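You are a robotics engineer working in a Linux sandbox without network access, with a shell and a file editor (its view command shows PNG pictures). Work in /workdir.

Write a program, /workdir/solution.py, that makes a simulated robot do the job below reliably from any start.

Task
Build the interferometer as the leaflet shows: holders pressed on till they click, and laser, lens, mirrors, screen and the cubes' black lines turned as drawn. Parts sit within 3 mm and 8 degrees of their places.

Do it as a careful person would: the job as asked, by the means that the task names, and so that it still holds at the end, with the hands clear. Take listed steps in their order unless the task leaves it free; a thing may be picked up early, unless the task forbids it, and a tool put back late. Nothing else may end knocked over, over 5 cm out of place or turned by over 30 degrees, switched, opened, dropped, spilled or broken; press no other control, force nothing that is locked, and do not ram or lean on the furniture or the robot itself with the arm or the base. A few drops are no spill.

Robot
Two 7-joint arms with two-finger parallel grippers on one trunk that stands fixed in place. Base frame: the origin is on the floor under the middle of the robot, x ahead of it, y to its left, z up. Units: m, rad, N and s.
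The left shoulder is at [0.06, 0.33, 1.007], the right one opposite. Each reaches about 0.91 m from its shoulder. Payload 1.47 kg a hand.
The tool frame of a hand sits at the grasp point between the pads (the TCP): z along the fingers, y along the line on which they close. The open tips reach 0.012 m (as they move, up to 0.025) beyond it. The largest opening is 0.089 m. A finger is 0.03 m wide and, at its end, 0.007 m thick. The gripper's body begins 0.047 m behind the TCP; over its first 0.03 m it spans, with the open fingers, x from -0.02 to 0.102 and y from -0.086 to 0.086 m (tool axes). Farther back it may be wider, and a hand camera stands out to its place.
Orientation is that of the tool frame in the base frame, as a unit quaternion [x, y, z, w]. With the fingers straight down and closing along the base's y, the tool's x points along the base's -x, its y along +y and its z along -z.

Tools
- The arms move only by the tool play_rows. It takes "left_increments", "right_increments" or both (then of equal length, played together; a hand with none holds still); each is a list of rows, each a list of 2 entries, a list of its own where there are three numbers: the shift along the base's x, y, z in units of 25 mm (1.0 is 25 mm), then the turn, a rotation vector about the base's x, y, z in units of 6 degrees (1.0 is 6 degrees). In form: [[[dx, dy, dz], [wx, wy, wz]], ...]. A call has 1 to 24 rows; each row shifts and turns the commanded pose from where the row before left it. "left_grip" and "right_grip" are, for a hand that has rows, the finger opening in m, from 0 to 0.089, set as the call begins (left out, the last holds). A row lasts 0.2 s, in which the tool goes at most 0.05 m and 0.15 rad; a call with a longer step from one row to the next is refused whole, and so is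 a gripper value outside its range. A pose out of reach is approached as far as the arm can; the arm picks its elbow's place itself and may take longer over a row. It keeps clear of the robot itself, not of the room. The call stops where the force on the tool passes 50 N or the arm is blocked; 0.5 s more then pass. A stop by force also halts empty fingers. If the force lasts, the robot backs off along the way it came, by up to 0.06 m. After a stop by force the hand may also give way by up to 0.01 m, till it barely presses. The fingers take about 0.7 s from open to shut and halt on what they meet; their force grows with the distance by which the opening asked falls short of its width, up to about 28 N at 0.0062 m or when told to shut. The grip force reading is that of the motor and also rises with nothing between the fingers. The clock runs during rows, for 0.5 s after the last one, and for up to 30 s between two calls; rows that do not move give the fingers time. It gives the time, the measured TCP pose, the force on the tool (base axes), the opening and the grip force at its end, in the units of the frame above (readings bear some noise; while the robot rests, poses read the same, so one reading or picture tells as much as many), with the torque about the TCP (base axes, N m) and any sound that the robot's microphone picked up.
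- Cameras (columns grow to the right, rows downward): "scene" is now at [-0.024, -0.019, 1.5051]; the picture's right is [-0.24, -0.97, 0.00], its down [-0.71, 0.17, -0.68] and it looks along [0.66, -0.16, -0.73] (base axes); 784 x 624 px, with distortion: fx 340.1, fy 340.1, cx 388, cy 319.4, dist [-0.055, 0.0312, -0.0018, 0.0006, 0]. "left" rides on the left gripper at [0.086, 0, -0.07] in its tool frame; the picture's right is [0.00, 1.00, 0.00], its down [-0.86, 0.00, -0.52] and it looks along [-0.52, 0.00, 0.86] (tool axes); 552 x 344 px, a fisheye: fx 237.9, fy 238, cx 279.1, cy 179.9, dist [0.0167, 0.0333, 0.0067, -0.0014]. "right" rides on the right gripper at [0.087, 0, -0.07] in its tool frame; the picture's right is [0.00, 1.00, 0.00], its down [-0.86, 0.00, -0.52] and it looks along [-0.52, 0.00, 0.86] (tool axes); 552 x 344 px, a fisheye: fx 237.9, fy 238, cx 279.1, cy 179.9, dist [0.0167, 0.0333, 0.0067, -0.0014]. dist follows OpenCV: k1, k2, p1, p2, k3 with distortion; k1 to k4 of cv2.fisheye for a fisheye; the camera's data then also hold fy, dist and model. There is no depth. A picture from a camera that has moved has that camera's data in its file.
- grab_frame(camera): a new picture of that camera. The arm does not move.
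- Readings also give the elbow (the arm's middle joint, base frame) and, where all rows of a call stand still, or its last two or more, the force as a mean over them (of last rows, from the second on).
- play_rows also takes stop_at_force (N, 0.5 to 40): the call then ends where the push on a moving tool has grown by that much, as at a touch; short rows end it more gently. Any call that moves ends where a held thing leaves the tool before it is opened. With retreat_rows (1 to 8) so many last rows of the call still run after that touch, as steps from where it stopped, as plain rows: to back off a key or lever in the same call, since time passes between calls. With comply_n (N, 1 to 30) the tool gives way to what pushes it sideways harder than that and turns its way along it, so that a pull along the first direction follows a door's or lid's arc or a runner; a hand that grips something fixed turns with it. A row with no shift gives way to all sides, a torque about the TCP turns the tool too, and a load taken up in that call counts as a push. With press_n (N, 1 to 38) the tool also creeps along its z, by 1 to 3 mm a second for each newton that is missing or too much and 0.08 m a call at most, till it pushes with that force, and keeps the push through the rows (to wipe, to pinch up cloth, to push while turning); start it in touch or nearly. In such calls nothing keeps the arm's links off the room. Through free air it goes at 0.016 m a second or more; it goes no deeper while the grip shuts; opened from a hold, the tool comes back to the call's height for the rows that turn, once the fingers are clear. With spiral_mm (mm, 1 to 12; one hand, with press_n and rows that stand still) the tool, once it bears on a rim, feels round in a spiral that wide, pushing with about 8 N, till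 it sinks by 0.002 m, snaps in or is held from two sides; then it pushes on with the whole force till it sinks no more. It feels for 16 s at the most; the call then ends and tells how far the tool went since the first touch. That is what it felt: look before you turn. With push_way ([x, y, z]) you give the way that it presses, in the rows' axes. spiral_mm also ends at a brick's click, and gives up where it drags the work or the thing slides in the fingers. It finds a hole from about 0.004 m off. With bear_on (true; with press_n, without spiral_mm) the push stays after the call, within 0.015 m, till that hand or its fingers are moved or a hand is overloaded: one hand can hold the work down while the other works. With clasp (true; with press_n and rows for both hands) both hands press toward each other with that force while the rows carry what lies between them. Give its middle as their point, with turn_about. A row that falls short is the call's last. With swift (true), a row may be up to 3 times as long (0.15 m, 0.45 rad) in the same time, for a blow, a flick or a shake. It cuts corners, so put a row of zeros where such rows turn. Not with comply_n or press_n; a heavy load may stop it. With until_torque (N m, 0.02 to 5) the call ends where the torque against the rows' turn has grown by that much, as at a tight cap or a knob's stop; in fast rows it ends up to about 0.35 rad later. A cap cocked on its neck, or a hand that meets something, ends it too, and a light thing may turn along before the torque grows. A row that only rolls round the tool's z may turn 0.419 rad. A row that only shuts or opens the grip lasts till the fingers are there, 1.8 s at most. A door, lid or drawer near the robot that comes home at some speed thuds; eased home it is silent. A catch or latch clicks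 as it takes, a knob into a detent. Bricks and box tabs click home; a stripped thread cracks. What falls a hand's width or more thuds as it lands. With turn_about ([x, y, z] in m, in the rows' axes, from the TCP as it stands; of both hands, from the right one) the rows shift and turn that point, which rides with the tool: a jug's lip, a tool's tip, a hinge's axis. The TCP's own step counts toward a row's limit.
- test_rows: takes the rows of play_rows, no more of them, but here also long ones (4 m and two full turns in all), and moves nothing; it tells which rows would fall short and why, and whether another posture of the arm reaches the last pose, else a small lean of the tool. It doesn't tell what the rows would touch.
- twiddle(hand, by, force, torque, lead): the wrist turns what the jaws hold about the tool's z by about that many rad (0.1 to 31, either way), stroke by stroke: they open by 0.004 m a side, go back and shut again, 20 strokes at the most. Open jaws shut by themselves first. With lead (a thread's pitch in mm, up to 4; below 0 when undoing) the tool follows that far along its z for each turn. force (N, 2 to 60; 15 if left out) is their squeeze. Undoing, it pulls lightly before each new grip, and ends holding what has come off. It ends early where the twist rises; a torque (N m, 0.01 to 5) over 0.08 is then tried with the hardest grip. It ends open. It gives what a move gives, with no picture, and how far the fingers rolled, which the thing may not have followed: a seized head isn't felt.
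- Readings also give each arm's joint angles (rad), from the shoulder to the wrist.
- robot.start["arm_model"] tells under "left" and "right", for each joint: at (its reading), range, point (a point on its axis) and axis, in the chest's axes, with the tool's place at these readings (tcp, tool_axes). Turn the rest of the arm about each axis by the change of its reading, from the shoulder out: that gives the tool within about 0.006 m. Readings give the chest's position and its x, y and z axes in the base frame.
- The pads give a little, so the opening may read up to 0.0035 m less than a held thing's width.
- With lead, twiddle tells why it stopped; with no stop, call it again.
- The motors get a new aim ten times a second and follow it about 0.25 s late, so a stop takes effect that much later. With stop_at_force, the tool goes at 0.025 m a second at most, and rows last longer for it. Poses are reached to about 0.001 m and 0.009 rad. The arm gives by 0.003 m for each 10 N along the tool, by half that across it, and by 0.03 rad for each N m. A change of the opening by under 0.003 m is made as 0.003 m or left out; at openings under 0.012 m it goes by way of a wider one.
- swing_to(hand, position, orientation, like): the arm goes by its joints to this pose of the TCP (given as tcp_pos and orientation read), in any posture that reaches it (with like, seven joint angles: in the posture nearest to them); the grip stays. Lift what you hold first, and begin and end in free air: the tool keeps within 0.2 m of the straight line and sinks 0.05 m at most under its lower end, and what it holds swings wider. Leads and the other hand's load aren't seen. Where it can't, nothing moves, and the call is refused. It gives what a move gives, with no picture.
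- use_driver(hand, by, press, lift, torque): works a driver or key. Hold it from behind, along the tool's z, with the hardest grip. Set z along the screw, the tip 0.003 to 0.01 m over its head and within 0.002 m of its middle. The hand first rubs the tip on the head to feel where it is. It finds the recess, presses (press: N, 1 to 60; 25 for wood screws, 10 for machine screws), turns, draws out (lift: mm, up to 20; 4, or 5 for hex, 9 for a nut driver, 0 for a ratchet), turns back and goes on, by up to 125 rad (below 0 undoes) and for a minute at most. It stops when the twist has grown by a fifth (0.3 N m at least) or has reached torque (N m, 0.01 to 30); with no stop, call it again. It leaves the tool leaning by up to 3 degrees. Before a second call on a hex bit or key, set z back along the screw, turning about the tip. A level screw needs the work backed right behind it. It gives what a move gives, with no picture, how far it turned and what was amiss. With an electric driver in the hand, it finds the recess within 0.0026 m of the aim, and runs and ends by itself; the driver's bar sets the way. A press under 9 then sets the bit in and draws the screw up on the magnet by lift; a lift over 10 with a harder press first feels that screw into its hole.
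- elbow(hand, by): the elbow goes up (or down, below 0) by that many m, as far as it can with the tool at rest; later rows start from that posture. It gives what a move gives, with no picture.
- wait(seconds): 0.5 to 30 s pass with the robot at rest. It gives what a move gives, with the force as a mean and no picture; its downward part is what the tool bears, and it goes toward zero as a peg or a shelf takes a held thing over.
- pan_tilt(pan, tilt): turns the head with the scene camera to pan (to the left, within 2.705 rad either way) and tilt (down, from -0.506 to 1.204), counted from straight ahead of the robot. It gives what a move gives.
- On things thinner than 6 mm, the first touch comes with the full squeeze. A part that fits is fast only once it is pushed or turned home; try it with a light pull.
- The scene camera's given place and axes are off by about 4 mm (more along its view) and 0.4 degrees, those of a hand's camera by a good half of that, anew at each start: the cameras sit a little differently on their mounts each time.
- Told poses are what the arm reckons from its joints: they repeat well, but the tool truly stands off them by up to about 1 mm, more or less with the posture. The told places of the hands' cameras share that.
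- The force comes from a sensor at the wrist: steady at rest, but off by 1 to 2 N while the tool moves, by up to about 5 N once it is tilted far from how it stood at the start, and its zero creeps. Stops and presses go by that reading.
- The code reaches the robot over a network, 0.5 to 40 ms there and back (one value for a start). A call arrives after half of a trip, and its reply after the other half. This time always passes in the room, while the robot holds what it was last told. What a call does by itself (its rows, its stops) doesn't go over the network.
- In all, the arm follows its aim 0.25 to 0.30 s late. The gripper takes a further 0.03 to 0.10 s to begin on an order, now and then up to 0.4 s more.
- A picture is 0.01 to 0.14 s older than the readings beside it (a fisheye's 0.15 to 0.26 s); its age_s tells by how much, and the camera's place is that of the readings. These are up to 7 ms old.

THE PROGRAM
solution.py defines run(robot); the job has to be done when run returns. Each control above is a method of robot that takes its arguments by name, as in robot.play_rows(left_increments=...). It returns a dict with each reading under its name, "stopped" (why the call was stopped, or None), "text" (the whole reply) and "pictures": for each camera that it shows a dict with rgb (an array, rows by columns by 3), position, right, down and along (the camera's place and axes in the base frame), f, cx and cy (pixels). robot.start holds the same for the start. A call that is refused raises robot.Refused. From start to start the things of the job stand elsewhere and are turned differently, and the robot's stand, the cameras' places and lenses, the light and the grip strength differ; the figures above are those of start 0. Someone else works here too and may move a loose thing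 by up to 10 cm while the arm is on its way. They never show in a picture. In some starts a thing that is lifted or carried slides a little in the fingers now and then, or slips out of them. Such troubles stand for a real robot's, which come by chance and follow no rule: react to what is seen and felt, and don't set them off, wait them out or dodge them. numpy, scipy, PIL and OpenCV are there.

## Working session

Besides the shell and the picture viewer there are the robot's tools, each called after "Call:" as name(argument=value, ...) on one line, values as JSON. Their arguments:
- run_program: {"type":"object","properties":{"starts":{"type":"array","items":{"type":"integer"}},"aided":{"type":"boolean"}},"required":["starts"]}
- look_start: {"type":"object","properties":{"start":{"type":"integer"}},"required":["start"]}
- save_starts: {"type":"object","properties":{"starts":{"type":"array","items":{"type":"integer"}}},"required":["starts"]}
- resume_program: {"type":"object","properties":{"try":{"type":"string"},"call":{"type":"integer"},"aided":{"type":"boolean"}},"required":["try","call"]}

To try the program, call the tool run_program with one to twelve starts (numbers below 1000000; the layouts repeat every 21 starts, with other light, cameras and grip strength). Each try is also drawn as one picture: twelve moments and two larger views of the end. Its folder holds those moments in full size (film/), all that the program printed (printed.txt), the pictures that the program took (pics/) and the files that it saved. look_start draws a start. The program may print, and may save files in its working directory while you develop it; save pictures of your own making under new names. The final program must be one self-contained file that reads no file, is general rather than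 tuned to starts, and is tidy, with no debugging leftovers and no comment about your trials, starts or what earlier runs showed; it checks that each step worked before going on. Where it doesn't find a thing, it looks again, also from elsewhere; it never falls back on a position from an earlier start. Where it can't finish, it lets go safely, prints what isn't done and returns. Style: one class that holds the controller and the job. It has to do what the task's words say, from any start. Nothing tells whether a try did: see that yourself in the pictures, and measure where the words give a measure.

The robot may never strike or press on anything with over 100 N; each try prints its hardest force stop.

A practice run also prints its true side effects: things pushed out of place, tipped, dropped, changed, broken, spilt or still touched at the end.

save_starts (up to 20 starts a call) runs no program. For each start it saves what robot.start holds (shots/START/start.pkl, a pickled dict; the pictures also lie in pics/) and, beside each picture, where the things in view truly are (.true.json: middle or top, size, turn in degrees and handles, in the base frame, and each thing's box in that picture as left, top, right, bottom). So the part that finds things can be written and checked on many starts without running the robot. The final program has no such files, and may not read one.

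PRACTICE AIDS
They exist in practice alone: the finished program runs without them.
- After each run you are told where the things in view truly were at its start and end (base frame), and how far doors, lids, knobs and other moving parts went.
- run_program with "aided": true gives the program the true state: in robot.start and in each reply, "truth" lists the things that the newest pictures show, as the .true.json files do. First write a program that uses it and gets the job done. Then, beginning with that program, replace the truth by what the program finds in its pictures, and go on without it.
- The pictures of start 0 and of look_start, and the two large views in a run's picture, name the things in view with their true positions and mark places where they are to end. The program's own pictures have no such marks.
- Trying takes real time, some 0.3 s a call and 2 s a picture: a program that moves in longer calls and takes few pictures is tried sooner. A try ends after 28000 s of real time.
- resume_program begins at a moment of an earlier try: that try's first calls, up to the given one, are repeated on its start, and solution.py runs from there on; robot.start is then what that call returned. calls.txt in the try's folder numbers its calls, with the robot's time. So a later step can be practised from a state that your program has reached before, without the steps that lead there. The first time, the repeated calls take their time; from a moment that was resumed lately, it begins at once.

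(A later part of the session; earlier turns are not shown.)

Call:
run_program(starts=[38,39,40,42,43,44,45,46], aided=true)

```text
start 38: the program ran to its end; ended at 1770 s after 823 calls; force stops 1, the hardest at 50 N; side effects: none; picture: runs/016_start38/film.png
truly, at the start (base frame, m): breadboard middle [0.705, -0.262, 0.752], turned -100.0 degrees; laser cradle middle [0.72, 0.037, 0.773], turned -95.0 degrees; lens post middle [0.712, -0.052, 0.785], turned -95.0 degrees; cube table middle [0.568, -0.039, 0.773], turned -95.0 degrees; kinematic mount middle [0.65, -0.047, 0.783], turned -95.0 degrees; kinematic mount middle [0.658, 0.043, 0.783], turned -95.0 degrees; cube table middle [0.783, -0.059, 0.773], turned -95.0 degrees; screen clip middle [0.576, 0.05, 0.775], turned -95.0 degrees; laser module middle [0.524, -0.306, 0.752], turned -101.0 degrees; beam splitter cube middle [0.558, -0.133, 0.752], turned -96.0 degrees; mirror slide middle [0.532, -0.605, 0.763], turned -95.0 degrees; beam splitter cube middle [0.503, -0.202, 0.752], turned -108.0 degrees; mirror slide middle [0.597, -0.611, 0.763], turned -95.0 degrees; viewing screen middle [0.661, -0.617, 0.77], turned -95.0 degrees; click-on post holder middle [0.517, -0.408, 0.761], turned -118.0 degrees; click-on post holder middle [0.568, -0.454, 0.761], turned -98.0 degrees
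truly, at the end (base frame, m):

start 39: the program ran to its end; ended at 2059 s after 956 calls; force stops 0; side effects: mz clip on the floor; picture: runs/016_start39/film.png
truly, at the start (base frame, m): breadboard middle [0.719, -0.187, 0.752], turned -97.0 degrees; laser cradle middle [0.71, 0.107, 0.773], turned -89.0 degrees; lens post middle [0.713, 0.017, 0.785], turned -89.0 degrees; cube table middle [0.569, 0.013, 0.773], turned -89.0 degrees; kinematic mount middle [0.651, 0.015, 0.783], turned -89.0 degrees; kinematic mount middle [0.648, 0.105, 0.783], turned -89.0 degrees; cube table middle [0.785, 0.018, 0.773], turned -89.0 degrees; screen clip middle [0.566, 0.103, 0.775], turned -89.0 degrees; laser module middle [0.535, -0.274, 0.752], turned -55.0 degrees; beam splitter cube middle [0.528, -0.06, 0.752], turned -103.0 degrees; mirror slide middle [0.598, -0.553, 0.763], turned -89.0 degrees; beam splitter cube middle [0.525, -0.188, 0.752], turned -64.0 degrees; mirror slide middle [0.663, -0.552, 0.763], turned -89.0 degrees; viewing screen middle [0.728, -0.55, 0.77], turned -89.0 degrees; click-on post holder middle [0.541, -0.403, 0.761], turned -92.0 degrees; click-on post holder middle [0.638, -0.397, 0.761], turned -87.0 degrees
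truly, at the end (base frame, m): breadboard middle [0.719, -0.187, 0.752], turned -97.0 degrees; laser cradle middle [0.657, -0.065, 0.797], turned -98.0 degrees; lens post middle [0.647, -0.14, 0.809], turned 172.0 degrees; cube table middle [0.638, -0.214, 0.797], turned -7.0 degrees; kinematic mount middle [0.718, -0.219, 0.807], turned -52.0 degrees; kinematic mount middle [0.621, -0.294, 0.807], turned 127.0 degrees; cube table middle [0.702, -0.298, 0.797], turned -7.0 degrees; screen clip middle [0.5, 0.049, 0.006], turned -172.0 degrees; laser module middle [0.656, -0.07, 0.832], turned -97.0 degrees; beam splitter cube middle [0.701, -0.299, 0.832], turned -97.0 degrees; mirror slide middle [0.628, -0.288, 0.838], turned -53.0 degrees; beam splitter cube middle [0.638, -0.214, 0.832], turned -97.0 degrees; mirror slide middle [0.712, -0.224, 0.838], turned -52.0 degrees; viewing screen middle [0.728, -0.55, 0.77], turned -89.0 degrees; click-on post holder middle [0.647, -0.14, 0.778], turned -79.0 degrees; click-on post holder middle [0.628, -0.288, 0.778], turned -70.0 degrees

start 40: the program ran to its end; ended at 1482 s after 747 calls; force stops 4, the hardest at 50 N; side effects: mz clip on the floor; picture: runs/016_start40/film.png
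truly, at the start (base frame, m): breadboard middle [0.638, -0.353, 0.752], turned -108.0 degrees; laser cradle middle [0.721, -0.056, 0.773], turned -102.0 degrees; lens post middle [0.702, -0.144, 0.785], turned -102.0 degrees; cube table middle [0.561, -0.114, 0.773], turned -102.0 degrees; kinematic mount middle [0.641, -0.131, 0.783], turned -102.0 degrees; kinematic mount middle [0.66, -0.043, 0.783], turned -102.0 degrees; cube table middle [0.772, -0.16, 0.773], turned -102.0 degrees; screen clip middle [0.58, -0.026, 0.775], turned -102.0 degrees; laser module middle [0.479, -0.36, 0.752], turned -102.0 degrees; beam splitter cube middle [0.494, -0.242, 0.752], turned -120.0 degrees; mirror slide middle [0.456, -0.671, 0.763], turned -102.0 degrees; beam splitter cube middle [0.474, -0.282, 0.752], turned -100.0 degrees; mirror slide middle [0.52, -0.685, 0.763], turned -102.0 degrees; viewing screen middle [0.583, -0.699, 0.77], turned -102.0 degrees; click-on post holder middle [0.452, -0.517, 0.761], turned -99.0 degrees; click-on post holder middle [0.528, -0.546, 0.761], turned -110.0 degrees
truly, at the end (base frame, m): breadboard middle [0.638, -0.353, 0.752], turned -108.0 degrees; laser cradle middle [0.6, -0.222, 0.797], turned -108.0 degrees; lens post middle [0.576, -0.294, 0.809], turned -18.0 degrees; cube table middle [0.553, -0.365, 0.797], turned -18.0 degrees; kinematic mount middle [0.522, -0.44, 0.807], turned 116.0 degrees; kinematic mount middle [0.632, -0.384, 0.807], turned -63.0 degrees; cube table middle [0.602, -0.46, 0.797], turned -108.0 degrees; screen clip middle [0.285, -0.112, 0.006], turned -83.0 degrees; laser module middle [0.599, -0.226, 0.832], turned -108.0 degrees; beam splitter cube middle [0.601, -0.459, 0.832],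 turned -108.0 degrees; mirror slide middle [0.529, -0.437, 0.838], turned 116.0 degrees; beam splitter cube middle [0.554, -0.365, 0.832], turned -108.0 degrees; mirror slide middle [0.625, -0.388, 0.838], turned -63.0 degrees; viewing screen middle [0.583, -0.699, 0.77], turned -102.0 degrees; click-on post holder middle [0.599, -0.222, 0.778], turned -60.0 degrees; click-on post holder middle [0.553, -0.365, 0.778], turned -96.0 degrees

start 42: the program ran to its end; ended at 2608 s after 1089 calls; force stops 1, the hardest at 50 N; side effects: mz clip on the floor; picture: runs/016_start42/film.png
truly, at the start (base frame, m): breadboard middle [0.693, -0.217, 0.752], turned -93.0 degrees; laser cradle middle [0.728, 0.07, 0.773], turned -92.0 degrees; lens post middle [0.725, -0.02, 0.785], turned -92.0 degrees; cube table middle [0.581, -0.016, 0.773], turned -92.0 degrees; kinematic mount middle [0.663, -0.019, 0.783], turned -92.0 degrees; kinematic mount middle [0.666, 0.071, 0.783], turned -92.0 degrees; cube table middle [0.797, -0.023, 0.773], turned -92.0 degrees; screen clip middle [0.584, 0.074, 0.775], turned -92.0 degrees; laser module middle [0.534, -0.364, 0.752], turned -71.0 degrees; beam splitter cube middle [0.548, -0.116, 0.752], turned -84.0 degrees; mirror slide middle [0.579, -0.583, 0.763], turned -92.0 degrees; beam splitter cube middle [0.542, -0.288, 0.752], turned -84.0 degrees; mirror slide middle [0.644, -0.585, 0.763], turned -92.0 degrees; viewing screen middle [0.709, -0.587, 0.77], turned -92.0 degrees; click-on post holder middle [0.547, -0.431, 0.761], turned -79.0 degrees; click-on post holder middle [0.605, -0.407, 0.761], turned -75.0 degrees
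truly, at the end (base frame, m): breadboard middle [0.769, -0.212, 0.752], turned -91.0 degrees; laser cradle middle [0.849, 0.225, 0.75], turned 39.0 degrees; lens post middle [0.693, -0.172, 0.809], turned -1.0 degrees; cube table middle [0.691, -0.247, 0.797], turned -1.0 degrees; kinematic mount middle [0.682, -0.328, 0.807], turned 132.0 degrees; kinematic mount middle [0.772, -0.243, 0.807], turned -46.0 degrees; cube table middle [0.764, -0.324, 0.797], turned -91.0 degrees; screen clip middle [0.382, 0.226, 0.006], turned 164.0 degrees; laser module middle [0.534, -0.364, 0.752], turned -71.0 degrees; beam splitter cube middle [0.763, -0.324, 0.832], turned -91.0 degrees; mirror slide middle [0.681, -0.45, 0.758], turned -1.0 degrees; beam splitter cube middle [0.691, -0.247, 0.832], turned -91.0 degrees; mirror slide middle [0.766, -0.249, 0.838], turned -46.0 degrees; viewing screen middle [0.709, -0.587, 0.77], turned -92.0 degrees; click-on post holder middle [0.695, -0.097, 0.778], turned 44.0 degrees; click-on post holder middle [0.691, -0.247, 0.778], turned -55.0 degrees

start 43: the program ran to its end; ended at 1573 s after 663 calls; force stops 0; side effects: none; picture: runs/016_start43/film.png
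truly, at the start (base frame, m): breadboard middle [0.734, -0.159, 0.752], turned -93.0 degrees; laser cradle middle [0.707, 0.138, 0.773], turned -84.0 degrees; lens post middle [0.717, 0.048, 0.785], turned -84.0 degrees; cube table middle [0.573, 0.033, 0.773], turned -84.0 degrees; kinematic mount middle [0.655, 0.042, 0.783], turned -84.0 degrees; kinematic mount middle [0.646, 0.131, 0.783], turned -84.0 degrees; cube table middle [0.788, 0.055, 0.773], turned -84.0 degrees; screen clip middle [0.564, 0.123, 0.775], turned -84.0 degrees; laser module middle [0.569, -0.284, 0.752], turned -95.0 degrees; beam splitter cube middle [0.551, -0.099, 0.752], turned -56.0 degrees; mirror slide middle [0.646, -0.529, 0.763], turned -84.0 degrees; beam splitter cube middle [0.569, -0.211, 0.752], turned -94.0 degrees; mirror slide middle [0.711, -0.522, 0.763], turned -84.0 degrees; viewing screen middle [0.776, -0.516, 0.77], turned -84.0 degrees; click-on post holder middle [0.628, -0.373, 0.761], turned -111.0 degrees; click-on post holder middle [0.688, -0.363, 0.761], turned -84.0 degrees
truly, at the end (base frame, m): breadboard middle [0.734, -0.159, 0.752], turned -93.0 degrees; laser cradle middle [0.818, 0.107, 0.75], turned 5.0 degrees; lens post middle [0.659, -0.118, 0.809], turned -3.0 degrees; cube table middle [0.656, -0.192, 0.797], turned -92.0 degrees; kinematic mount middle [0.646, -0.274, 0.807], turned 132.0 degrees; kinematic mount middle [0.738, -0.19, 0.807], turned -47.0 degrees; cube table middle [0.727, -0.271, 0.797], turned -3.0 degrees; screen clip middle [0.803, -0.274, 0.799], turned -93.0 degrees; laser module middle [0.569, -0.284, 0.752], turned -95.0 degrees; beam splitter cube middle [0.728, -0.271, 0.832], turned -93.0 degrees;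 mirror slide middle [0.652, -0.268, 0.838], turned -48.0 degrees; beam splitter cube middle [0.657, -0.192, 0.832], turned -93.0 degrees; mirror slide middle [0.732, -0.194, 0.838], turned -47.0 degrees; viewing screen middle [0.802, -0.274, 0.845], turned -93.0 degrees; click-on post holder middle [0.659, -0.118, 0.778], turned -92.0 degrees; click-on post holder middle [0.653, -0.268, 0.778], turned -87.0 degrees

start 44: the program ran to its end; ended at 2519 s after 1322 calls; force stops 0; side effects: mz clip on the floor; mz laser on the floor; picture: runs/016_start44/film.png
truly, at the start (base frame, m): breadboard middle [0.705, -0.244, 0.752], turned -90.0 degrees; laser cradle middle [0.752, 0.04, 0.773], turned -94.0 degrees; lens post middle [0.746, -0.05, 0.785], turned -94.0 degrees; cube table middle [0.602, -0.04, 0.773], turned -94.0 degrees; kinematic mount middle [0.684, -0.045, 0.783], turned -94.0 degrees; kinematic mount middle [0.691, 0.044, 0.783], turned -94.0 degrees; cube table middle [0.818, -0.055, 0.773], turned -94.0 degrees; screen clip middle [0.609, 0.05, 0.775], turned -94.0 degrees; laser module middle [0.542, -0.328, 0.752], turned -86.0 degrees; beam splitter cube middle [0.551, -0.14, 0.752], turned -93.0 degrees; mirror slide middle [0.577, -0.606, 0.763], turned -94.0 degrees; beam splitter cube middle [0.544, -0.186, 0.752], turned -94.0 degrees; mirror slide middle [0.642, -0.611, 0.763], turned -94.0 degrees; viewing screen middle [0.707, -0.616, 0.77], turned -94.0 degrees; click-on post holder middle [0.574, -0.443, 0.761], turned -84.0 degrees; click-on post holder middle [0.633, -0.439, 0.761], turned -78.0 degrees
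truly, at the end (base frame, m): breadboard middle [0.705, -0.244, 0.752], turned -90.0 degrees; laser cradle middle [0.629, -0.132, 0.797], turned -91.0 degrees; lens post middle [0.628, -0.206, 0.809], turned 0.0 degrees; cube table middle [0.628, -0.281, 0.797], turned -90.0 degrees; kinematic mount middle [0.622, -0.362, 0.807], turned 134.0 degrees; kinematic mount middle [0.709, -0.276, 0.807], turned -45.0 degrees; cube table middle [0.703, -0.357, 0.797], turned 180.0 degrees; screen clip middle [0.279, -0.004, 0.006], turned -53.0 degrees; laser module middle [-0.026, -0.42, 0.009], turned -161.0 degrees; beam splitter cube middle [0.703, -0.356, 0.832], turned -90.0 degrees; mirror slide middle [0.628, -0.356, 0.838], turned 134.0 degrees; beam splitter cube middle [0.627, -0.281, 0.832], turned 90.0 degrees; mirror slide middle [0.703, -0.282, 0.838], turned -45.0 degrees; viewing screen middle [0.707, -0.616, 0.77], turned -94.0 degrees; click-on post holder middle [0.628, -0.206, 0.778], turned -57.0 degrees; click-on post holder middle [0.628, -0.356, 0.778], turned -41.0 degrees

start 45: the program ran to its end; ended at 1357 s after 613 calls; force stops 0; side effects: mz clip on the floor; picture: runs/016_start45/film.png
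truly, at the start (base frame, m): breadboard middle [0.742, -0.148, 0.752], turned -86.0 degrees; laser cradle middle [0.71, 0.162, 0.773], turned -85.0 degrees; lens post middle [0.718, 0.072, 0.785], turned -85.0 degrees; cube table middle [0.575, 0.059, 0.773], turned -85.0 degrees; kinematic mount middle [0.657, 0.066, 0.783], turned -85.0 degrees; kinematic mount middle [0.649, 0.156, 0.783], turned -85.0 degrees; cube table middle [0.79, 0.078, 0.773], turned -85.0 degrees; screen clip middle [0.567, 0.149, 0.775], turned -85.0 degrees; laser module middle [0.598, -0.237, 0.752], turned -93.0 degrees; beam splitter cube middle [0.583, -0.073, 0.752], turned -120.0 degrees; mirror slide middle [0.641, -0.504, 0.763], turned -85.0 degrees; beam splitter cube middle [0.565, -0.134, 0.752], turned -71.0 degrees; mirror slide middle [0.705, -0.499, 0.763], turned -85.0 degrees; viewing screen middle [0.77, -0.493, 0.77], turned -85.0 degrees; click-on post holder middle [0.564, -0.336, 0.761], turned -63.0 degrees; click-on post holder middle [0.631, -0.359, 0.761], turned -52.0 degrees
truly, at the end (base frame, m): breadboard middle [0.742, -0.148, 0.752], turned -86.0 degrees; laser cradle middle [0.904, 0.156, 0.75], turned -135.0 degrees; lens post middle [0.662, -0.117, 0.809], turned 4.0 degrees; cube table middle [0.749, -0.26, 0.797], turned -86.0 degrees; kinematic mount middle [0.668, -0.273, 0.807], turned 139.0 degrees; kinematic mount middle [0.749, -0.179, 0.807], turned -41.0 degrees; cube table middle [0.668, -0.192, 0.797], turned 4.0 degrees; screen clip middle [0.248, -0.109, 0.006], turned -125.0 degrees; laser module middle [0.598, -0.237, 0.752], turned -93.0 degrees; beam splitter cube middle [0.749, -0.26, 0.832], turned 94.0 degrees; mirror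 slide middle [0.641, -0.504, 0.763], turned -85.0 degrees; beam splitter cube middle [0.668, -0.191, 0.832], turned -86.0 degrees; mirror slide middle [0.743, -0.186, 0.838], turned -41.0 degrees; viewing screen middle [0.77, -0.493, 0.77], turned -85.0 degrees; click-on post holder middle [0.657, -0.042, 0.778], turned -36.0 degrees; click-on post holder middle [0.668, -0.192, 0.778], turned -78.0 degrees

start 46: the program ran to its end; ended at 1850 s after 923 calls; force stops 1, the hardest at 50 N; side effects: mz clip on the floor; picture: runs/016_start46/film.png
truly, at the start (base frame, m): breadboard middle [0.743, -0.281, 0.752], turned -94.0 degrees; laser cradle middle [0.736, 0.041, 0.773], turned -93.0 degrees; lens post middle [0.73, -0.048, 0.785], turned -93.0 degrees; cube table middle [0.587, -0.04, 0.773], turned -93.0 degrees; kinematic mount middle [0.668, -0.045, 0.783], turned -93.0 degrees; kinematic mount middle [0.674, 0.045, 0.783], turned -93.0 degrees; cube table middle [0.802, -0.053, 0.773], turned -93.0 degrees; screen clip middle [0.592, 0.05, 0.775], turned -93.0 degrees; laser module middle [0.592, -0.378, 0.752], turned -94.0 degrees; beam splitter cube middle [0.593, -0.25, 0.752], turned -118.0 degrees; mirror slide middle [0.568, -0.607, 0.763], turned -93.0 degrees; beam splitter cube middle [0.544, -0.322, 0.752], turned -74.0 degrees; mirror slide middle [0.633, -0.611, 0.763], turned -93.0 degrees; viewing screen middle [0.698, -0.614, 0.77], turned -93.0 degrees; click-on post holder middle [0.543, -0.47, 0.761], turned -99.0 degrees; click-on post holder middle [0.61, -0.462, 0.761], turned -97.0 degrees
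truly, at the end (base frame, m): breadboard middle [0.743, -0.281, 0.752], turned -94.0 degrees; laser cradle middle [0.674, -0.162, 0.797], turned -95.0 degrees; lens post middle [0.669, -0.238, 0.809], turned -5.0 degrees; cube table middle [0.663, -0.312, 0.797], turned -4.0 degrees; kinematic mount middle [0.651, -0.392, 0.807], turned 129.0 degrees; kinematic mount middle [0.744, -0.312, 0.807], turned -49.0 degrees; cube table middle [0.732, -0.393, 0.797], turned 176.0 degrees; screen clip middle [0.39, 0.143, 0.006], turned 49.0 degrees; laser module middle [0.674, -0.167, 0.832], turned -95.0 degrees; beam splitter cube middle [0.732, -0.392, 0.832], turned -94.0 degrees; mirror slide middle [0.658, -0.387, 0.838], turned 127.0 degrees; beam splitter cube middle [0.663, -0.312, 0.832], turned -94.0 degrees; mirror slide middle [0.738, -0.317, 0.838], turned -50.0 degrees; viewing screen middle [0.703, -0.614, 0.769], turned -93.0 degrees; click-on post holder middle [0.663, -0.312, 0.778], turned -75.0 degrees; click-on post holder middle [0.738, -0.318, 0.778], turned -70.0 degrees
```

```bash
cd /workdir; python3 dev/brief.py -s 016_start38 016_start39 016_start40 | cut -c1-330
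```

```text
#### 016_start38
holder@second A.67 L0 !! stopped in row 8 (right hand): the held thing left the tool
holder@second any.36 any.52 found 0.52 at [667 -542 754] up [0.28 0.96 -0.10] fi.74 L0 .58 .61 P[5.8:1T 6.1:10 8.4:15 13.2:16S]
holder@nearmi A.69 L0 !! stopped in row 5 (right hand): the held thing left the tool
holder@nearmi any.50 any.55 found 0.55 at [522 -454 754] up [-0.06 0.99 -0.11] fi.59(0.4,-1.6,0.3|-3.5) L0 .65 .65 P[0.0:-0 5.7:-0T 6.4:9 8.1:16 13.4:17S]
holder@firstc A.67 L0 !! stopped in row 5 (right hand): the held thing left the tool
holder@firstc any.67 found 0.67 at [517 -411 763] up [-0.00 0.01 1.00] fi.66 L0 .63 .62 P[0.2:-0 0.2:-0 5.2:0T 6.2:8 7.7:17 10.8:20 15.0:25S]
holder@lens A.71(-0.5,0.1,-1.6|-0.1) L30 STOPOVER w25 [540 -730 740] up [0.0 0.0 1.0] SET_DOWN .72 .66
holder@lens any.65 found 0.65 at [540 -730 763] up [0.00 -0.01 1.00] fi.66 L0 .69 .62 P[5.8:-2T 5.7:7 7.5:14 12.4:16S]
holder@laser A.69 L40 STOPOVER w25 [540 -730 740] up [0.0 0.0 1.0] SET_DOWN .71 .75
holder@laser any.61 found 0.61 at [540 -729 763] up [-0.01 0.00 1.00] fi.67 L0 .63 .67 P[4.6:0T 5.1:9 6.8:16 9.6:20 13.2:0S]
lasercr@laser A.75(0.2,-1.7,-0.2|-0.2) L23 DROP !! dropped
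lasercr@laser any.59 any.65 found 0.65 at [605 35 759] up [-0.01 0.97 0.26] fi.72 L15 .66 .71 S.62 P[-1.1:2 -0.5:1 34.7:3T] C.65(-0.9,3.5,0.3|-13.1) C.73
screenc@screen A.82(0.8,-2.3,-0.3|0.6) L5 !! stopped in row 5 (right hand): the held thing left the tool
screenc@screen any.58 any.61 found 0.61 at [502 12 747] up [-0.01 1.00 0.04] fi.73 L58 STOPOVER w58 [578 50 745] up [0.0 0.0 1.0] SET_DOWN .74 .74 P[34.6:-0T]
screenc@screen any.70 found 0.70 at [576 50 798] up [0.00 -0.00 1.00] fi.79 L5 .62 .63 S.63 P[6.6:0T 12.7:-1 30.4:-0T 35.1:-0 35.5:1T] C.73
cubetab@second A.78 L25 !! stopped in row 5 (right hand): the held thing left the tool
cubetab@second any.57 any.65 found 0.65 at [721 3 757] up [-0.99 -0.03 0.16] fi.80(-0.7,-1.6,0.1|-0.7) L0 .72 .72 S.66 P[6.7:-0T 11.1:-1 35.1:0T] C.75
cubetab@firstc A.67(0.0,1.8,0.3|-0.4) L24 STOPOVER w0 [776 26 749] up [-1.0 -0.0 0.2]
cubetab@firstc any.63 found 0.63 at [726 0 757] up [-0.99 -0.02 0.14] fi.69 L22 STOPOVER w33 [526 -754 746] up [-1.0 0.0 0.2] SET_DOWN .55 .69
cubetab@firstc any.62 found 0.62 at [552 -712 757] up [-0.98 -0.00 0.22] fi.62 L35 .73 .70 S.65 P[34.5:-0T] C.77
laser@laser A.71 L0 DROP !! dropped
laser@laser any.63 found 0.63 at [527 -290 753] up [-0.02 0.00 1.00] fi.60 L0 .59 .61 S.65 P[0.3:-0 0.3:-0 10.3:1T] C.65
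mirrors@nearmi A.69 A.39(-1.0,-12.7,-0.1|5.0) L0 DROP !! dropped
mirrors@nearmi any.75 any.80 found 0.80 at [495 -725 744] up [0.03 1.00 0.03] fi.85 L3 STOPOVER w32 [520 -148 744] up [0.0 1.0 0.0] SET_DOWN .67 .66
mirrors@nearmi any.78 found 0.78 at [519 -129 744] up [-0.00 1.00 0.00] fi.92 L54 STOPOVER w32 [520 -130 740] up [0.0 0.0 1.0] SET_DOWN .68 .69
mirrors@nearmi any.73 found 0.73 at [519 -128 758] up [0.01 -0.01 1.00] fi.73 fi.36(0.4,3.0,-0.2|-12.7) L0 .54 .66 G(-1.1,6.6|-10.2) S.70 P[10.4:1T 10.4:7 10.5:14] C.55(0.1,7.4,1.7|-2.7) C.22(4.0,3.1,-1.3|17.3) !! it does not sit as drawn
mirrors@nearmi any.70 found 0.70 at [607 -363 844] up [-0.00 -0.42 0.91] fi.64 L1 STOPOVER w32 [560 -490 740] up [0.0 0.0 1.0] SET_DOWN .72 .71
mirrors@nearmi any.72 found 0.72 at [560 -491 758] up [0.00 0.00 1.00] fi.77 fi.35 L0 .57 .70 G(-1.2,5.9|-10.0) S.69 P[9.9:1T 9.9:7 9.9:13] C.56(0.1,7.2,1.8|1.5) C.29(0.1,5.7,2.6|0.1) !! it does not sit as drawn
mirrors@nearmi any.71 found 0.71 at [607 -363 844] up [0.01 -0.41 0.91] fi.75 L6 STOPOVER w32 [520 -130 740] up [0.0 0.0 1.0] SET_DOWN .63 .62
mirrors@nearmi any.69 found 0.69 at [520 -129 758] up [-0.00 0.00 1.00] fi.70 fi.34(0.1,2.9,-0.2|-16.7) L0 .55 .70 G(-0.9,6.5|-9.8) S.60 P[10.7:0T] C.52(0.4,7.5,2.0|0.0) C.18(-0.5,3.1,0.0|10.0) !! it does not sit as drawn
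mirrors@nearmi any.70 found 0.70 at [607 -363 844] up [0.02 -0.45 0.90] fi.73 L9 STOPOVER w32 [520 -130 740] up [0.0 0.0 1.0] SET_DOWN .59 .64
mirrors@nearmi any.72 found 0.72 at [520 -129 758] up [-0.02 -0.00 1.00] fi.74 fi.38(0.3,2.6,-0.2|-13.3) L0 .56 .68 G(-1.2,6.3|-10.3) S.59 P[10.5:1T 10.7:7] C.59(-0.1,7.7,1.6|-0.2) C.29(0.3,6.5,-0.4|3.8) !! it does not sit as drawn
mirrors@nearmi any.69 found 0.69 at [607 -363 844] up [0.01 -0.42 0.91] fi.76 L1 STOPOVER w32 [560 -490 740] up [0.0 0.0 1.0] SET_DOWN .65 .66 DROP GIVEN UP mirror slide
#823 t1770
#### 016_start39
holder@screen A.72 L23 !! stopped in row 5 (right hand): the held thing left the tool
holder@screen any.57 any.59 found 0.59 at [797 -412 754] up [0.62 0.78 -0.10] fi.66(-3.8,-3.6,0.1|-0.9) fi.71 L20 .66 .66 P[5.3:-0T 6.4:6 7.9:12 12.3:14S]
holder@laser A.74 L60 STOPOVER w25 [540 -450 739] up [0.0 0.0 1.0] SET_DOWN !! stopped in row 22 (right hand): the held thing left the too
holder@laser any.66 any.64 found 0.64 at [648 -434 762] up [-0.00 -0.00 1.00] fi.00(3.1,11.6,0.1|-0.0) !! it is not where it was
holder@laser any.63 any.65 found 0.65 at [619 -480 762] up [-0.00 -0.00 1.00] fi.74 L0 .65 .69 P[0.6:-0 6.2:0T 7.0:6 8.2:14 11.1:18 14.7:23S]
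lenspos@lens A.65 L15 !! stopped in row 5 (right hand): the held thing left the tool
lenspos@lens any.59 any.60 found 0.60 at [681 81 750] up [0.19 -0.98 0.08] !! none was found that can be taken PRINT the lens post for the lens: none was found that can be taken
lenspos@lens any.56 found 0.56 at [681 81 750] up [0.19 -0.98 0.08] !! none was found that can be taken PRINT the lens post for the lens: none was found that can be taken
lenspos@lens any.57 found 0.57 at [681 81 750] up [-0.18 0.98 0.09] !! none was found that can be taken PRINT the lens post for the lens: none was found that can be taken
lasercr@laser A.72 L28 DROP !! dropped
lasercr@laser any.64 any.65 found 0.65 at [598 125 758] up [0.17 0.95 0.26] fi.65 L13 .75 .77 S.62 P[35.4:0T] C.71(-0.3,-1.7,0.2|-0.3)
screenc@screen A.81 L8 DROP !! dropped
screenc@screen any.05 any.03 any.00 any.12 any.00 any.00 any.05 any.00 any.12 any.00 any.01 any.00 any.00 any.00 any.00 found NOTHING !! none was found that can be taken PRINT the screen clip for the screen: none was found that can be taken
screenc@screen any.05 any.09 any.00 any.06 any.00 any.00 any.04 any.00 any.09 any.00 any.10 any.00 any.00 any.00 any.00 found NOTHING !! none was found that can be taken PRINT the screen clip for the screen: none was found that can be taken DROP GIVEN UP screen clip
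lenspos@lens any.62 found 0.62 at [681 81 750] up [-0.18 0.98 0.09] !! none was found that can be taken PRINT the lens post for the lens: none was found that can be taken
lenspos@lens any.58 found 0.58 at [681 82 750] up [-0.19 0.98 0.09] !! none was found that can be taken PRINT the lens post for the lens: none was found that can be taken
lenspos@lens any.62 found 0.62 at [682 82 750] up [-0.19 0.98 0.09] !! none was found that can be taken PRINT the lens post for the lens: none was found that can be taken
lenspos@lens any.61 found 0.61 at [681 82 748] up [-0.24 0.97 0.08] !! none was found that can be taken PRINT the lens post for the lens: none was found that can be taken
lenspos@lens any.62 found 0.62 at [681 82 750] up [-0.18 0.98 0.09] fi.70(2.4,0.3,1.5|-0.2) L18 STOPOVER w0 [756 51 744] up [-0.2 1.0 0.1]
lenspos@lens any.60 found 0.60 at [692 73 748] up [0.17 -0.98 0.05] fi.66 L23 STOPOVER w13 [660 -670 746] up [0.0 -1.0 0.0] SET_DOWN .48 .56
lenspos@lens any.58 found 0.58 at [597 -670 746] up [0.00 1.00 0.04] fi.66 L58 .68 .69 S.68 P[34.4:0T] C.71(-0.0,2.0,0.8|-0.8)
cubetab@second A.80 L32 .74 .87 G(-0.1,-0.5|-5.6) S.00(-2.2,-2.8,-0.0|-0.0) .87 .81 .87 .85 P[5.3:-0T 5.4:6 5.5:12 5.3:0 -0.3:-1 5.0:-0T 5.1:6 5.2:12 5.1:-0 0.6:-2 7.4:-2T 12.5:-0 18.5:-2T 18.7:4 20.2:8 27.7:4 33.2:3 35.9:5] C.83(-1.5,1.5,-1.6|0.1)
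kinemat@farmir A.51 L13 !! stopped in row 6 (right hand): the held thing left the tool
kinemat@farmir any.51 any.52 found 0.52 at [666 57 760] up [-0.98 0.02 0.19] fi.54 L23 .50 .55 S.51(0.9,0.4,1.8|-0.6) P[6.8:-1T 7.5:4 15.6:1 35.7:-0T] C.52
kinemat@nearmi A.56 L17 STOPOVER w33 [602 -702 745] up [-1.0 0.0 0.3] SET_DOWN .47 .46
kinemat@nearmi any.41 found 0.41 at [628 -660 761] up [-0.95 -0.01 0.30] fi.47 L36 .42 .43 S.66 P[34.6:-0T] C.56
laser@laser A.63 L3 DROP !! dropped
laser@laser any.67 found 0.67 at [528 -294 748] up [-0.02 1.00 0.03] fi.61 L64 STOPOVER w60 [540 -450 739] up [0.0 0.0 1.0] SET_DOWN .62 .65
laser@laser any.67 found 0.67 at [535 -453 752] up [-0.00 -0.03 1.00] fi.80 L0 .29 .28 S.65(-2.3,1.3,-0.6|0.5) P[10.5:-0T] C.74
mirrors@farmir A.71(0.1,-0.2,-0.1|-5.3) A.29(-0.5,-6.6,-0.2|-1.1) L0 .48 .66 G(-1.3,6.6|-2.9) S.64 P[11.8:-1T] C.65
mirrors@nearmi A.73 A.62(1.0,-6.5,-0.1|0.2) L25 DROP !! dropped
mirrors@nearmi any.77 any.63 found 0.63 at [620 -592 748] up [0.19 -0.97 0.17] fi.78 L19 STOPOVER w32 [716 -421 743] up [0.0 -1.0 0.0] SET_DOWN !! stopped in row 21 (right hand): the held thing left the too
mirrors@nearmi any.81 found 0.81 at [701 -431 744] up [-0.03 -1.00 0.03] fi.79 L2 STOPOVER w36 [636 -661 743] up [0.0 -1.0 0.0] SET_DOWN .71 .73
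mirrors@nearmi any.69 found 0.69 at [620 -671 744] up [-0.02 -1.00 0.03] fi.58 L58 STOPOVER w32 [540 -450 739] up [0.0 0.0 1.0] SET_DOWN .58 .66
mirrors@nearmi any.71 found 0.71 at [539 -450 758] up [0.01 -0.00 1.00] fi.72 fi.35(-0.2,3.4,-0.2|-15.9) L0 !! stopped in row 8 (right hand): the held thing left the tool
mirrors@nearmi any.73 any.73 found 0.73 at [539 -452 758] up [0.01 -0.01 1.00] fi.75 fi.36(-0.6,2.8,-0.2|-14.7) L0 .35 .64 G(-1.4,5.0|5.3) S.64 P[8.7:-2T 12.6:-0 14.1:-0T] C.68
#956 t2059
#### 016_start40
 BOARD(5,4,0) BOARD(-2,-6,-0) BOARD(-2,5,0) SURVEY
lasercr@laser A.70(-5.3,0.6,0.2|-0.4) A.69(4.5,-0.4,0.0|-0.0) A.77(-2.3,0.2,0.0|-0.3) L15 DROP !! dropped
lasercr@laser any.57 any.57 found 0.57 at [790 -82 753] up [0.02 -0.99 0.14] fi.51 L19 STOPOVER w57 [704 -616 746] up [0.0 -1.0 0.1] SET_DOWN .49 .48
lasercr@laser any.55 found 0.55 at [660 -642 753] up [0.00 -0.99 0.15] fi.67 L22 .66 .71 S.59 P[34.7:-0T] C.75(0.5,-3.8,-0.0|5.7) C.74
screenc@screen A.82(-0.3,1.8,-0.1|-0.9) L0 DROP !! dropped
screenc@screen any.06 any.08 any.06 any.05 any.00 any.00 any.00 any.00 any.10 any.05 any.00 any.00 any.00 found NOTHING !! none was found that can be taken PRINT the screen clip for the screen: none was found that can be taken
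screenc@screen any.04 any.07 any.06 any.08 any.00 any.00 any.00 any.00 any.10 any.07 any.00 any.00 any.00 found NOTHING !! none was found that can be taken PRINT the screen clip for the screen: none was found that can be taken DROP GIVEN UP screen clip
laser@laser A.78 L43 DROP !! dropped
laser@laser any.66 found 0.66 at [479 -372 749] up [-0.02 -1.00 -0.02] fi.70 L5 STOPOVER w60 [611 -584 749] up [0.0 -1.0 0.0] !! the grip is not as wide as the part
laser@laser any.65 found 0.65 at [479 -372 748] up [-0.00 -1.00 -0.03] fi.67 L4 STOPOVER w60 [429 -796 749] up [0.0 -1.0 0.0] !! the grip is not as wide as the part
laser@laser any.64 found 0.64 at [479 -373 748] up [-0.02 -1.00 0.00] fi.64 L0 STOPOVER w0 [474 -340 748] up [-0.0 -1.0 0.0]
laser@laser any.64 found 0.64 at [476 -353 749] up [-0.02 -1.00 -0.04] fi.70 L3 STOPOVER w60 [611 -584 749] up [0.0 -1.0 0.0] !! the grip is not as wide as the part
laser@laser any.63 found 0.63 at [476 -354 748] up [-0.01 -1.00 0.01] fi.53 L1 STOPOVER w25 [453 -790 749] up [0.0 -1.0 0.0] SET_DOWN .12 .13
laser@laser any.64 found 0.64 at [440 -787 748] up [0.02 -1.00 0.01] fi.63 L65 STOPOVER w60 [440 -790 740] up [0.0 0.0 1.0] SET_DOWN .52 .54
laser@laser any.66 found 0.66 at [441 -786 752] up [0.02 0.02 1.00] fi.76 L0 .28 .28 S.67 P[-0.4:-1 0.2:-1 10.5:-0T] C.68
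mirrors@nearmi A.67 A.25(2.1,-7.7,0.1|6.4) L0 DROP !! dropped
mirrors@nearmi any.73 any.72 found 0.72 at [489 -665 748] up [-0.07 1.00 -0.01] fi.80 L4 STOPOVER w32 [431 -806 744] up [0.0 1.0 0.0] SET_DOWN .38 .46
mirrors@nearmi any.82 found 0.82 at [440 -791 743] up [0.00 1.00 0.00] fi.88 L60 STOPOVER w32 [440 -790 740] up [0.0 0.0 1.0] SET_DOWN .57 .75 G(-0.2,0.2|5.9)
mirrors@nearmi any.75 found 0.75 at [438 -792 757] up [0.00 -0.01 1.00] fi.79 fi.39(-0.3,2.5,-0.1|-13.9) L0 .61 .67 S.62 P[11.7:0T] C.71(0.3,2.9,-0.4|0.4)
#747 t1482
```

```bash
cd /workdir && python3 dev/brief.py -s 016_start42 016_start43 016_start44  | sed 's/ PRINT the .*taken//' | cut -c1-260
```

```text
#### 016_start42
 !! its top was not felt where it was seen BOARD(-9,76,2) SURVEY
lasercr@laser A.79 L28 DROP !! dropped
lasercr@laser any.34 any.23 any.19 any.23 any.02 any.29 any.30 any.58 any.53 found 0.53 at [864 208 753] up [0.01 0.99 0.17] !! none was found that can be taken
lasercr@laser any.47 found 0.47 at [862 207 756] up [-0.00 -0.99 0.15] !! none was found that can be taken
lasercr@laser any.51 found 0.51 at [863 208 753] up [-0.00 -0.99 0.16] !! none was found that can be taken
screenc@screen A.79 L23 DROP !! dropped
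screenc@screen any.11 any.04 any.07 any.00 any.05 any.00 any.00 any.04 any.00 any.00 any.08 any.00 any.07 any.00 any.00 any.00 any.00 found NOTHING !! none was found that can be taken
screenc@screen any.06 any.06 any.07 any.00 any.06 any.00 any.00 any.05 any.00 any.00 any.14 any.00 any.11 any.00 any.00 any.00 any.00 found NOTHING !! none was found that can be taken DROP GIVEN UP screen clip
lasercr@laser any.51 found 0.51 at [863 208 754] up [0.01 0.99 0.16] !! none was found that can be taken
lasercr@laser any.47 found 0.47 at [863 208 754] up [0.01 0.99 0.17] !! none was found that can be taken
lasercr@laser any.51 found 0.51 at [863 208 753] up [0.01 0.99 0.17] !! none was found that can be taken
lasercr@laser any.55 found 0.55 at [862 207 755] up [-0.01 0.99 0.14] !! none was found that can be taken
lasercr@laser any.49 any.53 any.51 any.54 any.48 any.24 any.15 any.17 any.27 any.28 any.25 any.30 any.26 any.27 any.25 any.18 any.29 any.27 any.27 any.27 any.27 any.03 any.25 any.26 any.00 any.00 found 0.51 at [863 208 754] up [0.02 -0.99 0.14] !! none was fou
lasercr@laser any.53 found 0.53 at [863 207 755] up [0.02 -0.99 0.14] !! none was found that can be taken
lasercr@laser any.55 found 0.55 at [863 208 755] up [0.02 -0.99 0.14] !! none was found that can be taken DROP GIVEN UP laser cradle
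mirrors@nearmi !! none was found that can be taken
mirrors@nearmi any.71 found 0.71 at [579 -584 763] up [-0.00 0.00 1.00] !! none was found that can be taken
mirrors@nearmi any.70 found 0.70 at [579 -584 763] up [-0.00 0.00 1.00] fi.62(-0.0,-0.1,-0.2|-4.0) fi.42(-2.8,-11.2,0.0|7.7) L5 DROP !! dropped
mirrors@nearmi any.78 any.79 found 0.79 at [532 -685 744] up [-0.05 1.00 0.03] fi.92 L58 STOPOVER w32 [600 -470 740] up [0.0 0.0 1.0] SET_DOWN .67 .73
mirrors@nearmi any.76 found 0.76 at [601 -471 758] up [-0.01 -0.01 1.00] fi.76(-0.1,0.2,-0.2|-2.7) fi.37(-0.1,3.5,-0.2|13.8) L0 .50 .68 G(-1.2,6.1|-9.8) S.65 P[0.3:-1 0.1:-1 9.0:-0T 9.2:6 9.2:11 9.3:16] C.59(0.1,7.5,0.5|-4.1) C.19(-0.3,2.8,-1.1|-14.1) !! it do
mirrors@nearmi any.69 found 0.69 at [687 -325 844] up [-0.02 -0.41 0.91] fi.73 L12 STOPOVER w32 [600 -470 740] up [0.0 0.0 1.0] SET_DOWN .65 .68
mirrors@nearmi any.75 found 0.75 at [601 -470 758] up [0.01 -0.02 1.00] fi.70 fi.34(0.2,3.0,-0.2|18.0) L0 .51 .71 G(-0.9,6.5|-10.4) S.71 P[9.7:0T 9.7:6 9.5:11 9.6:16] C.57(0.8,7.4,1.0|-1.4) C.34(-0.5,6.6,-2.4|-6.4) !! it does not sit as drawn
mirrors@nearmi any.69 found 0.69 at [686 -325 844] up [-0.00 -0.40 0.92] fi.64 L0 STOPOVER w32 [600 -470 740] up [0.0 0.0 1.0] SET_DOWN .62 .66
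mirrors@nearmi any.77 found 0.77 at [601 -471 758] up [0.01 -0.00 1.00] fi.77(-0.3,-0.1,-0.3|2.6) fi.36(0.7,3.4,-0.1|-13.6) L0 !! it cannot be put in as it is held
mirrors@nearmi !! it cannot be put in as it is held
mirrors@nearmi PUT_AWAY SET_DOWN .72 .76 DROP GIVEN UP mirror slide
#1089 t2608
#### 016_start43
 BOARD(5,3,-0) BOARD(1,-8,-0) BOARD(-5,3,0) SURVEY
lasercr@laser A.80 L32 DROP !! dropped
lasercr@laser any.48 any.48 found 0.48 at [820 84 754] up [0.02 0.99 0.16] !! none was found that can be taken
lasercr@laser any.49 found 0.49 at [820 84 754] up [0.02 -0.99 0.14] !! none was found that can be taken
lasercr@laser any.54 found 0.54 at [820 84 754] up [-0.03 -0.99 0.15] !! none was found that can be taken
screenc@screen A.77(-0.7,-1.8,-0.2|-1.1) L15 DROP !! dropped
screenc@screen any.59 any.61 found 0.61 at [544 206 746] up [-0.01 1.00 0.02] fi.65 L13 STOPOVER w60 [740 -440 746] up [0.0 1.0 0.0] SET_DOWN .59 .59
screenc@screen any.61 found 0.61 at [741 -388 746] up [0.00 1.00 0.06] fi.66 L20 STOPOVER w58 [803 -275 769] up [0.0 0.0 1.0] SET_DOWN .70 .74 P[5.9:1T 10.7:1 34.5:2T]
screenc@screen any.65 found 0.65 at [802 -275 822] up [-0.00 0.00 1.00] fi.67 L18 .52 .52 S.59 P[0.7:-1 9.4:-1T 13.3:-0 37.1:0T] C.75(0.1,-0.5,-2.3|-0.0)
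lasercr@laser any.53 found 0.53 at [820 83 753] up [0.01 0.98 0.20] !! none was found that can be taken
lasercr@laser any.45 found 0.45 at [819 83 756] up [-0.05 0.99 0.08] !! none was found that can be taken
lasercr@laser any.56 found 0.56 at [820 84 754] up [0.03 -0.98 0.17] !! none was found that can be taken
lasercr@laser any.59 found 0.59 at [821 84 750] up [-0.07 -0.98 0.16] !! none was found that can be taken
lasercr@laser any.57 any.44 any.58 any.23 any.21 any.26 any.27 any.18 any.28 any.12 any.23 any.11 any.29 any.23 any.25 any.32 any.26 any.00 any.17 any.13 found 0.58 at [820 84 754] up [0.02 0.99 0.15] !! none was found that can be taken
lasercr@laser any.55 found 0.55 at [820 84 754] up [0.00 -0.99 0.13] !! none was found that can be taken
lasercr@laser any.53 found 0.53 at [820 84 755] up [-0.04 -0.98 0.17] !! none was found that can be taken DROP GIVEN UP laser cradle
mirrors@nearmi A.65 A.37(1.0,-11.8,-0.0|-0.6) L0 DROP !! dropped
mirrors@nearmi any.68 any.75 found 0.75 at [735 -471 747] up [-0.07 -0.99 0.12] fi.79 L53 STOPOVER w32 [580 -410 740] up [0.0 0.0 1.0] SET_DOWN .73 .77
mirrors@nearmi any.72 found 0.72 at [580 -410 758] up [0.00 0.00 1.00] fi.79 fi.41(0.1,2.3,-0.3|-13.8) L0 .68 .69 S.67(0.1,1.9,-0.6|-0.3) P[-0.3:-0 -1.4:-0 11.5:0T] C.71(0.0,2.2,0.3|1.1)
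#663 t1573
#### 016_start44
 BOARD(2,-6,-0) BOARD(-5,2,0) SURVEY
holder@farmir A.00(-8.7,-7.8,0.0|0.0) !! it is not where it was
holder@farmir any.65 any.69 found 0.69 at [634 -439 764] up [-0.00 -0.01 1.00] fi.73 L0 .63 .62 P[4.2:0T 5.1:8 6.8:15 9.2:19 10.0:27 13.2:26S]
holder@nearmi A.00(-4.5,-0.2,-0.0|-5.0) !! it is not where it was
holder@nearmi any.65 any.60 found 0.60 at [703 -357 781] up [0.01 0.02 1.00] fi.70 L0 .65 .64 P[5.1:0T 5.5:9 7.5:16 10.5:22 14.2:26S]
holder@laser !! none was found that can be taken
holder@laser any.49 found 0.49 at [703 -357 781] up [0.02 0.02 1.00] !! none was found that can be taken
holder@laser any.61 found 0.61 at [703 -356 781] up [0.01 0.02 1.00] !! none was found that can be taken
holder@laser any.46 found 0.46 at [703 -357 781] up [0.02 0.02 1.00] !! none was found that can be taken
holder@laser any.59 any.63 any.36 any.68 any.66 found 0.66 at [714 -536 764] up [0.00 0.00 1.00] fi.65 L0 .66 .68 P[4.5:0T 5.8:7 6.3:16 9.2:21 10.4:30 13.8:28S]
lasercr@laser A.69 L30 DROP !! dropped
lasercr@laser any.64 any.67 found 0.67 at [751 4 758] up [0.10 -0.99 0.12] fi.72 L24 STOPOVER w0 [804 22 751] up [0.1 -1.0 0.1]
lasercr@laser any.65 found 0.65 at [768 -7 755] up [-0.01 0.99 0.15] fi.69 L30 STOPOVER w0 [828 25 748] up [-0.0 1.0 0.1]
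lasercr@laser any.62 found 0.62 at [787 -7 756] up [-0.00 0.99 0.15] fi.68 L30 STOPOVER w0 [847 25 748] up [-0.0 1.0 0.2]
screenc@screen A.79 L15 DROP !! dropped
screenc@screen any.12 any.07 any.09 any.00 any.06 any.05 any.00 any.05 any.00 any.06 any.00 any.00 any.00 any.00 any.00 found NOTHING !! none was found that can be taken
screenc@screen any.05 any.07 any.10 any.00 any.03 any.05 any.00 any.06 any.00 any.05 any.00 any.00 any.00 any.00 any.00 found NOTHING !! none was found that can be taken DROP GIVEN UP screen clip
lasercr@laser any.59 found 0.59 at [807 -7 755] up [0.00 -0.99 0.13] fi.68 L42 STOPOVER w13 [624 -716 747] up [0.0 -1.0 0.1] SET_DOWN .51 .57
lasercr@laser any.59 found 0.59 at [582 -741 755] up [-0.01 -0.99 0.14] fi.68 L64 .49 .72 G(-0.6,3.9|-2.2) S.74 P[34.1:1T] C.78
cubetab@second A.79 L32 .68 .84 G(-0.9,1.8|-9.2) S.00(-0.9,-3.4,0.0|0.0) .79 .80 .87 .87 .83 .84 .81 .80 .82 .81 P[5.3:1T 5.4:6 5.6:12 5.5:1 -0.1:0 -0.2:0 5.1:1T 5.1:8 5.2:14 5.2:1 0.3:0 -0.6:0 5.8:1T 5.8:8 6.1:14 6.2:1 0.1:0 -0.1:0 0.0:0 5.4:1T 5.3:8 5.2:14 5
cubetab@second .89 .89 S.00(-0.9,-3.5,0.0|0.0) .85 .72 S.00(-0.9,-3.5,0.0|-0.0) .80 .80 .85 .86 .83 .83 .82 .81 .83 .82 P[4.9:1T 4.9:8 5.1:14 5.1:1 0.0:0 4.9:1T 4.8:8 5.0:14 4.8:1 0.2:0 5.5:1T 5.5:8 5.7:14 5.6:2 -0.5:0 4.8:1T 4.9:8 5.2:14 5.2:1 0.6:0 -0.8:0 0.
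cubetab@second PUT_AWAY SET_DOWN .83 .83 .79 .79 .81 .82 .82 .79 .83 .82 .79 .79 P[12.5:1T 12.6:5 12.8:10 12.8:15 13.0:1 0.5:0 -0.8:0 12.4:1T 12.6:6 12.7:10 12.8:15 12.8:2 0.5:-0 -0.3:-0 12.9:1T 13.3:6 13.5:10 13.7:15 13.6:3 13.6:2 1.0:-0 0.5:0 12.6:1T 13.0:6 
cubetab@second PUT_AWAY SET_DOWN .80 .80 .76 .75 .80 .79 .82 .82 .82 .81 .79 .79 P[-0.5:0 11.8:1T 11.9:5 12.1:10 12.2:15 12.2:1 -0.6:-0 -0.2:-0 11.6:1T 11.8:5 11.9:10 12.2:14 12.2:1 -0.6:-0 -0.5:-0 12.4:1T 12.7:5 12.7:10 12.8:15 12.7:1 -0.5:-0 12.0:1T 12.2:5 1
cubetab@second PUT_AWAY SET_DOWN .84 .83 .82 .82 .84 .82 .81 .80 .81 .82 .81 .80 P[12.1:1T 12.2:7 12.4:13 12.5:1 0.5:-0 11.7:1T 11.8:7 12.1:13 12.2:1 0.4:-0 12.9:0T 13.0:7 13.0:13 13.0:1 0.4:0 12.3:1T 12.3:8 12.4:13 12.4:1 0.4:-0 0.4:-0 0.9:0 12.3:0T 12.6:8 12
cubetab@firstc any.62 any.61 found 0.61 at [650 -753 759] up [-0.98 -0.00 0.22] fi.81 L8 .73 .73 S.73 P[7.3:0T 11.6:0 35.8:1T] C.76
kinemat@nearmi A.61 L2 .30 .44 G(-0.9,2.7|-4.8) S.73 P[35.7:1T] C.49(0.3,-1.6,-0.6|0.2)
cubetab@second A.73 L13 STOPOVER w33 [544 -696 747] up [-1.0 0.0 0.2] SET_DOWN .79 .79
cubetab@second any.62 found 0.62 at [501 -723 758] up [0.97 -0.01 0.23] fi.85 L40 .77 .81 S.00(-0.9,-3.4,0.0|-0.0) .77 .82 S.00(-0.9,-3.4,-0.0|0.0) .82 .82 .78 .83 P[4.3:1T 4.5:7 4.6:14 4.6:1 0.2:0 0.7:0 4.2:1T 4.3:8 4.5:14 4.5:1 0.4:0 7.0:-0T 12.7:-0 18.8:-1T
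laser@laser A.74 L5 DROP !! dropped
laser@laser any.04 any.02 any.00 any.00 any.00 any.00 any.12 any.00 any.00 any.00 any.00 any.00 any.00 any.00 found NOTHING !! none was found that can be taken
laser@laser any.04 any.01 any.00 any.00 any.01 any.00 any.08 any.00 any.00 any.00 any.00 any.00 any.00 any.00 found NOTHING !! none was found that can be taken DROP GIVEN UP laser
mirrors@nearmi A.62 A.44(-4.0,-2.0,-0.0|-2.7) L30 DROP !! dropped
mirrors@nearmi any.70 any.73 found 0.73 at [549 -729 755] up [-0.04 -0.01 1.00] fi.67 fi.43(1.0,-9.2,-0.1|11.8) L0 !! the grip is not as wide as the part
mirrors@nearmi any.73 found 0.73 at [549 -730 757] up [1.00 0.01 0.01] fi.77 L30 STOPOVER w36 [618 -730 745] up [0.0 -1.0 0.0] SET_DOWN .76 .81
mirrors@nearmi any.62 found 0.62 at [601 -731 745] up [0.00 -1.00 -0.00] fi.74 L60 STOPOVER w32 [520 -710 741] up [0.0 0.0 1.0] SET_DOWN .60 .73 G(-0.1,-1.1|8.7)
mirrors@nearmi any.70 found 0.70 at [516 -712 759] up [-0.00 0.00 1.00] fi.73 fi.34(0.4,3.0,-0.2|15.6) L0 .52 .70 G(-1.0,6.5|-9.9) S.53(-0.2,5.3,0.6|-0.4) .72 .73 S.64(-0.0,-2.5,-0.7|0.2) P[-0.1:0 -1.3:0 16.6:0T] C.69
#1322 t2519
```

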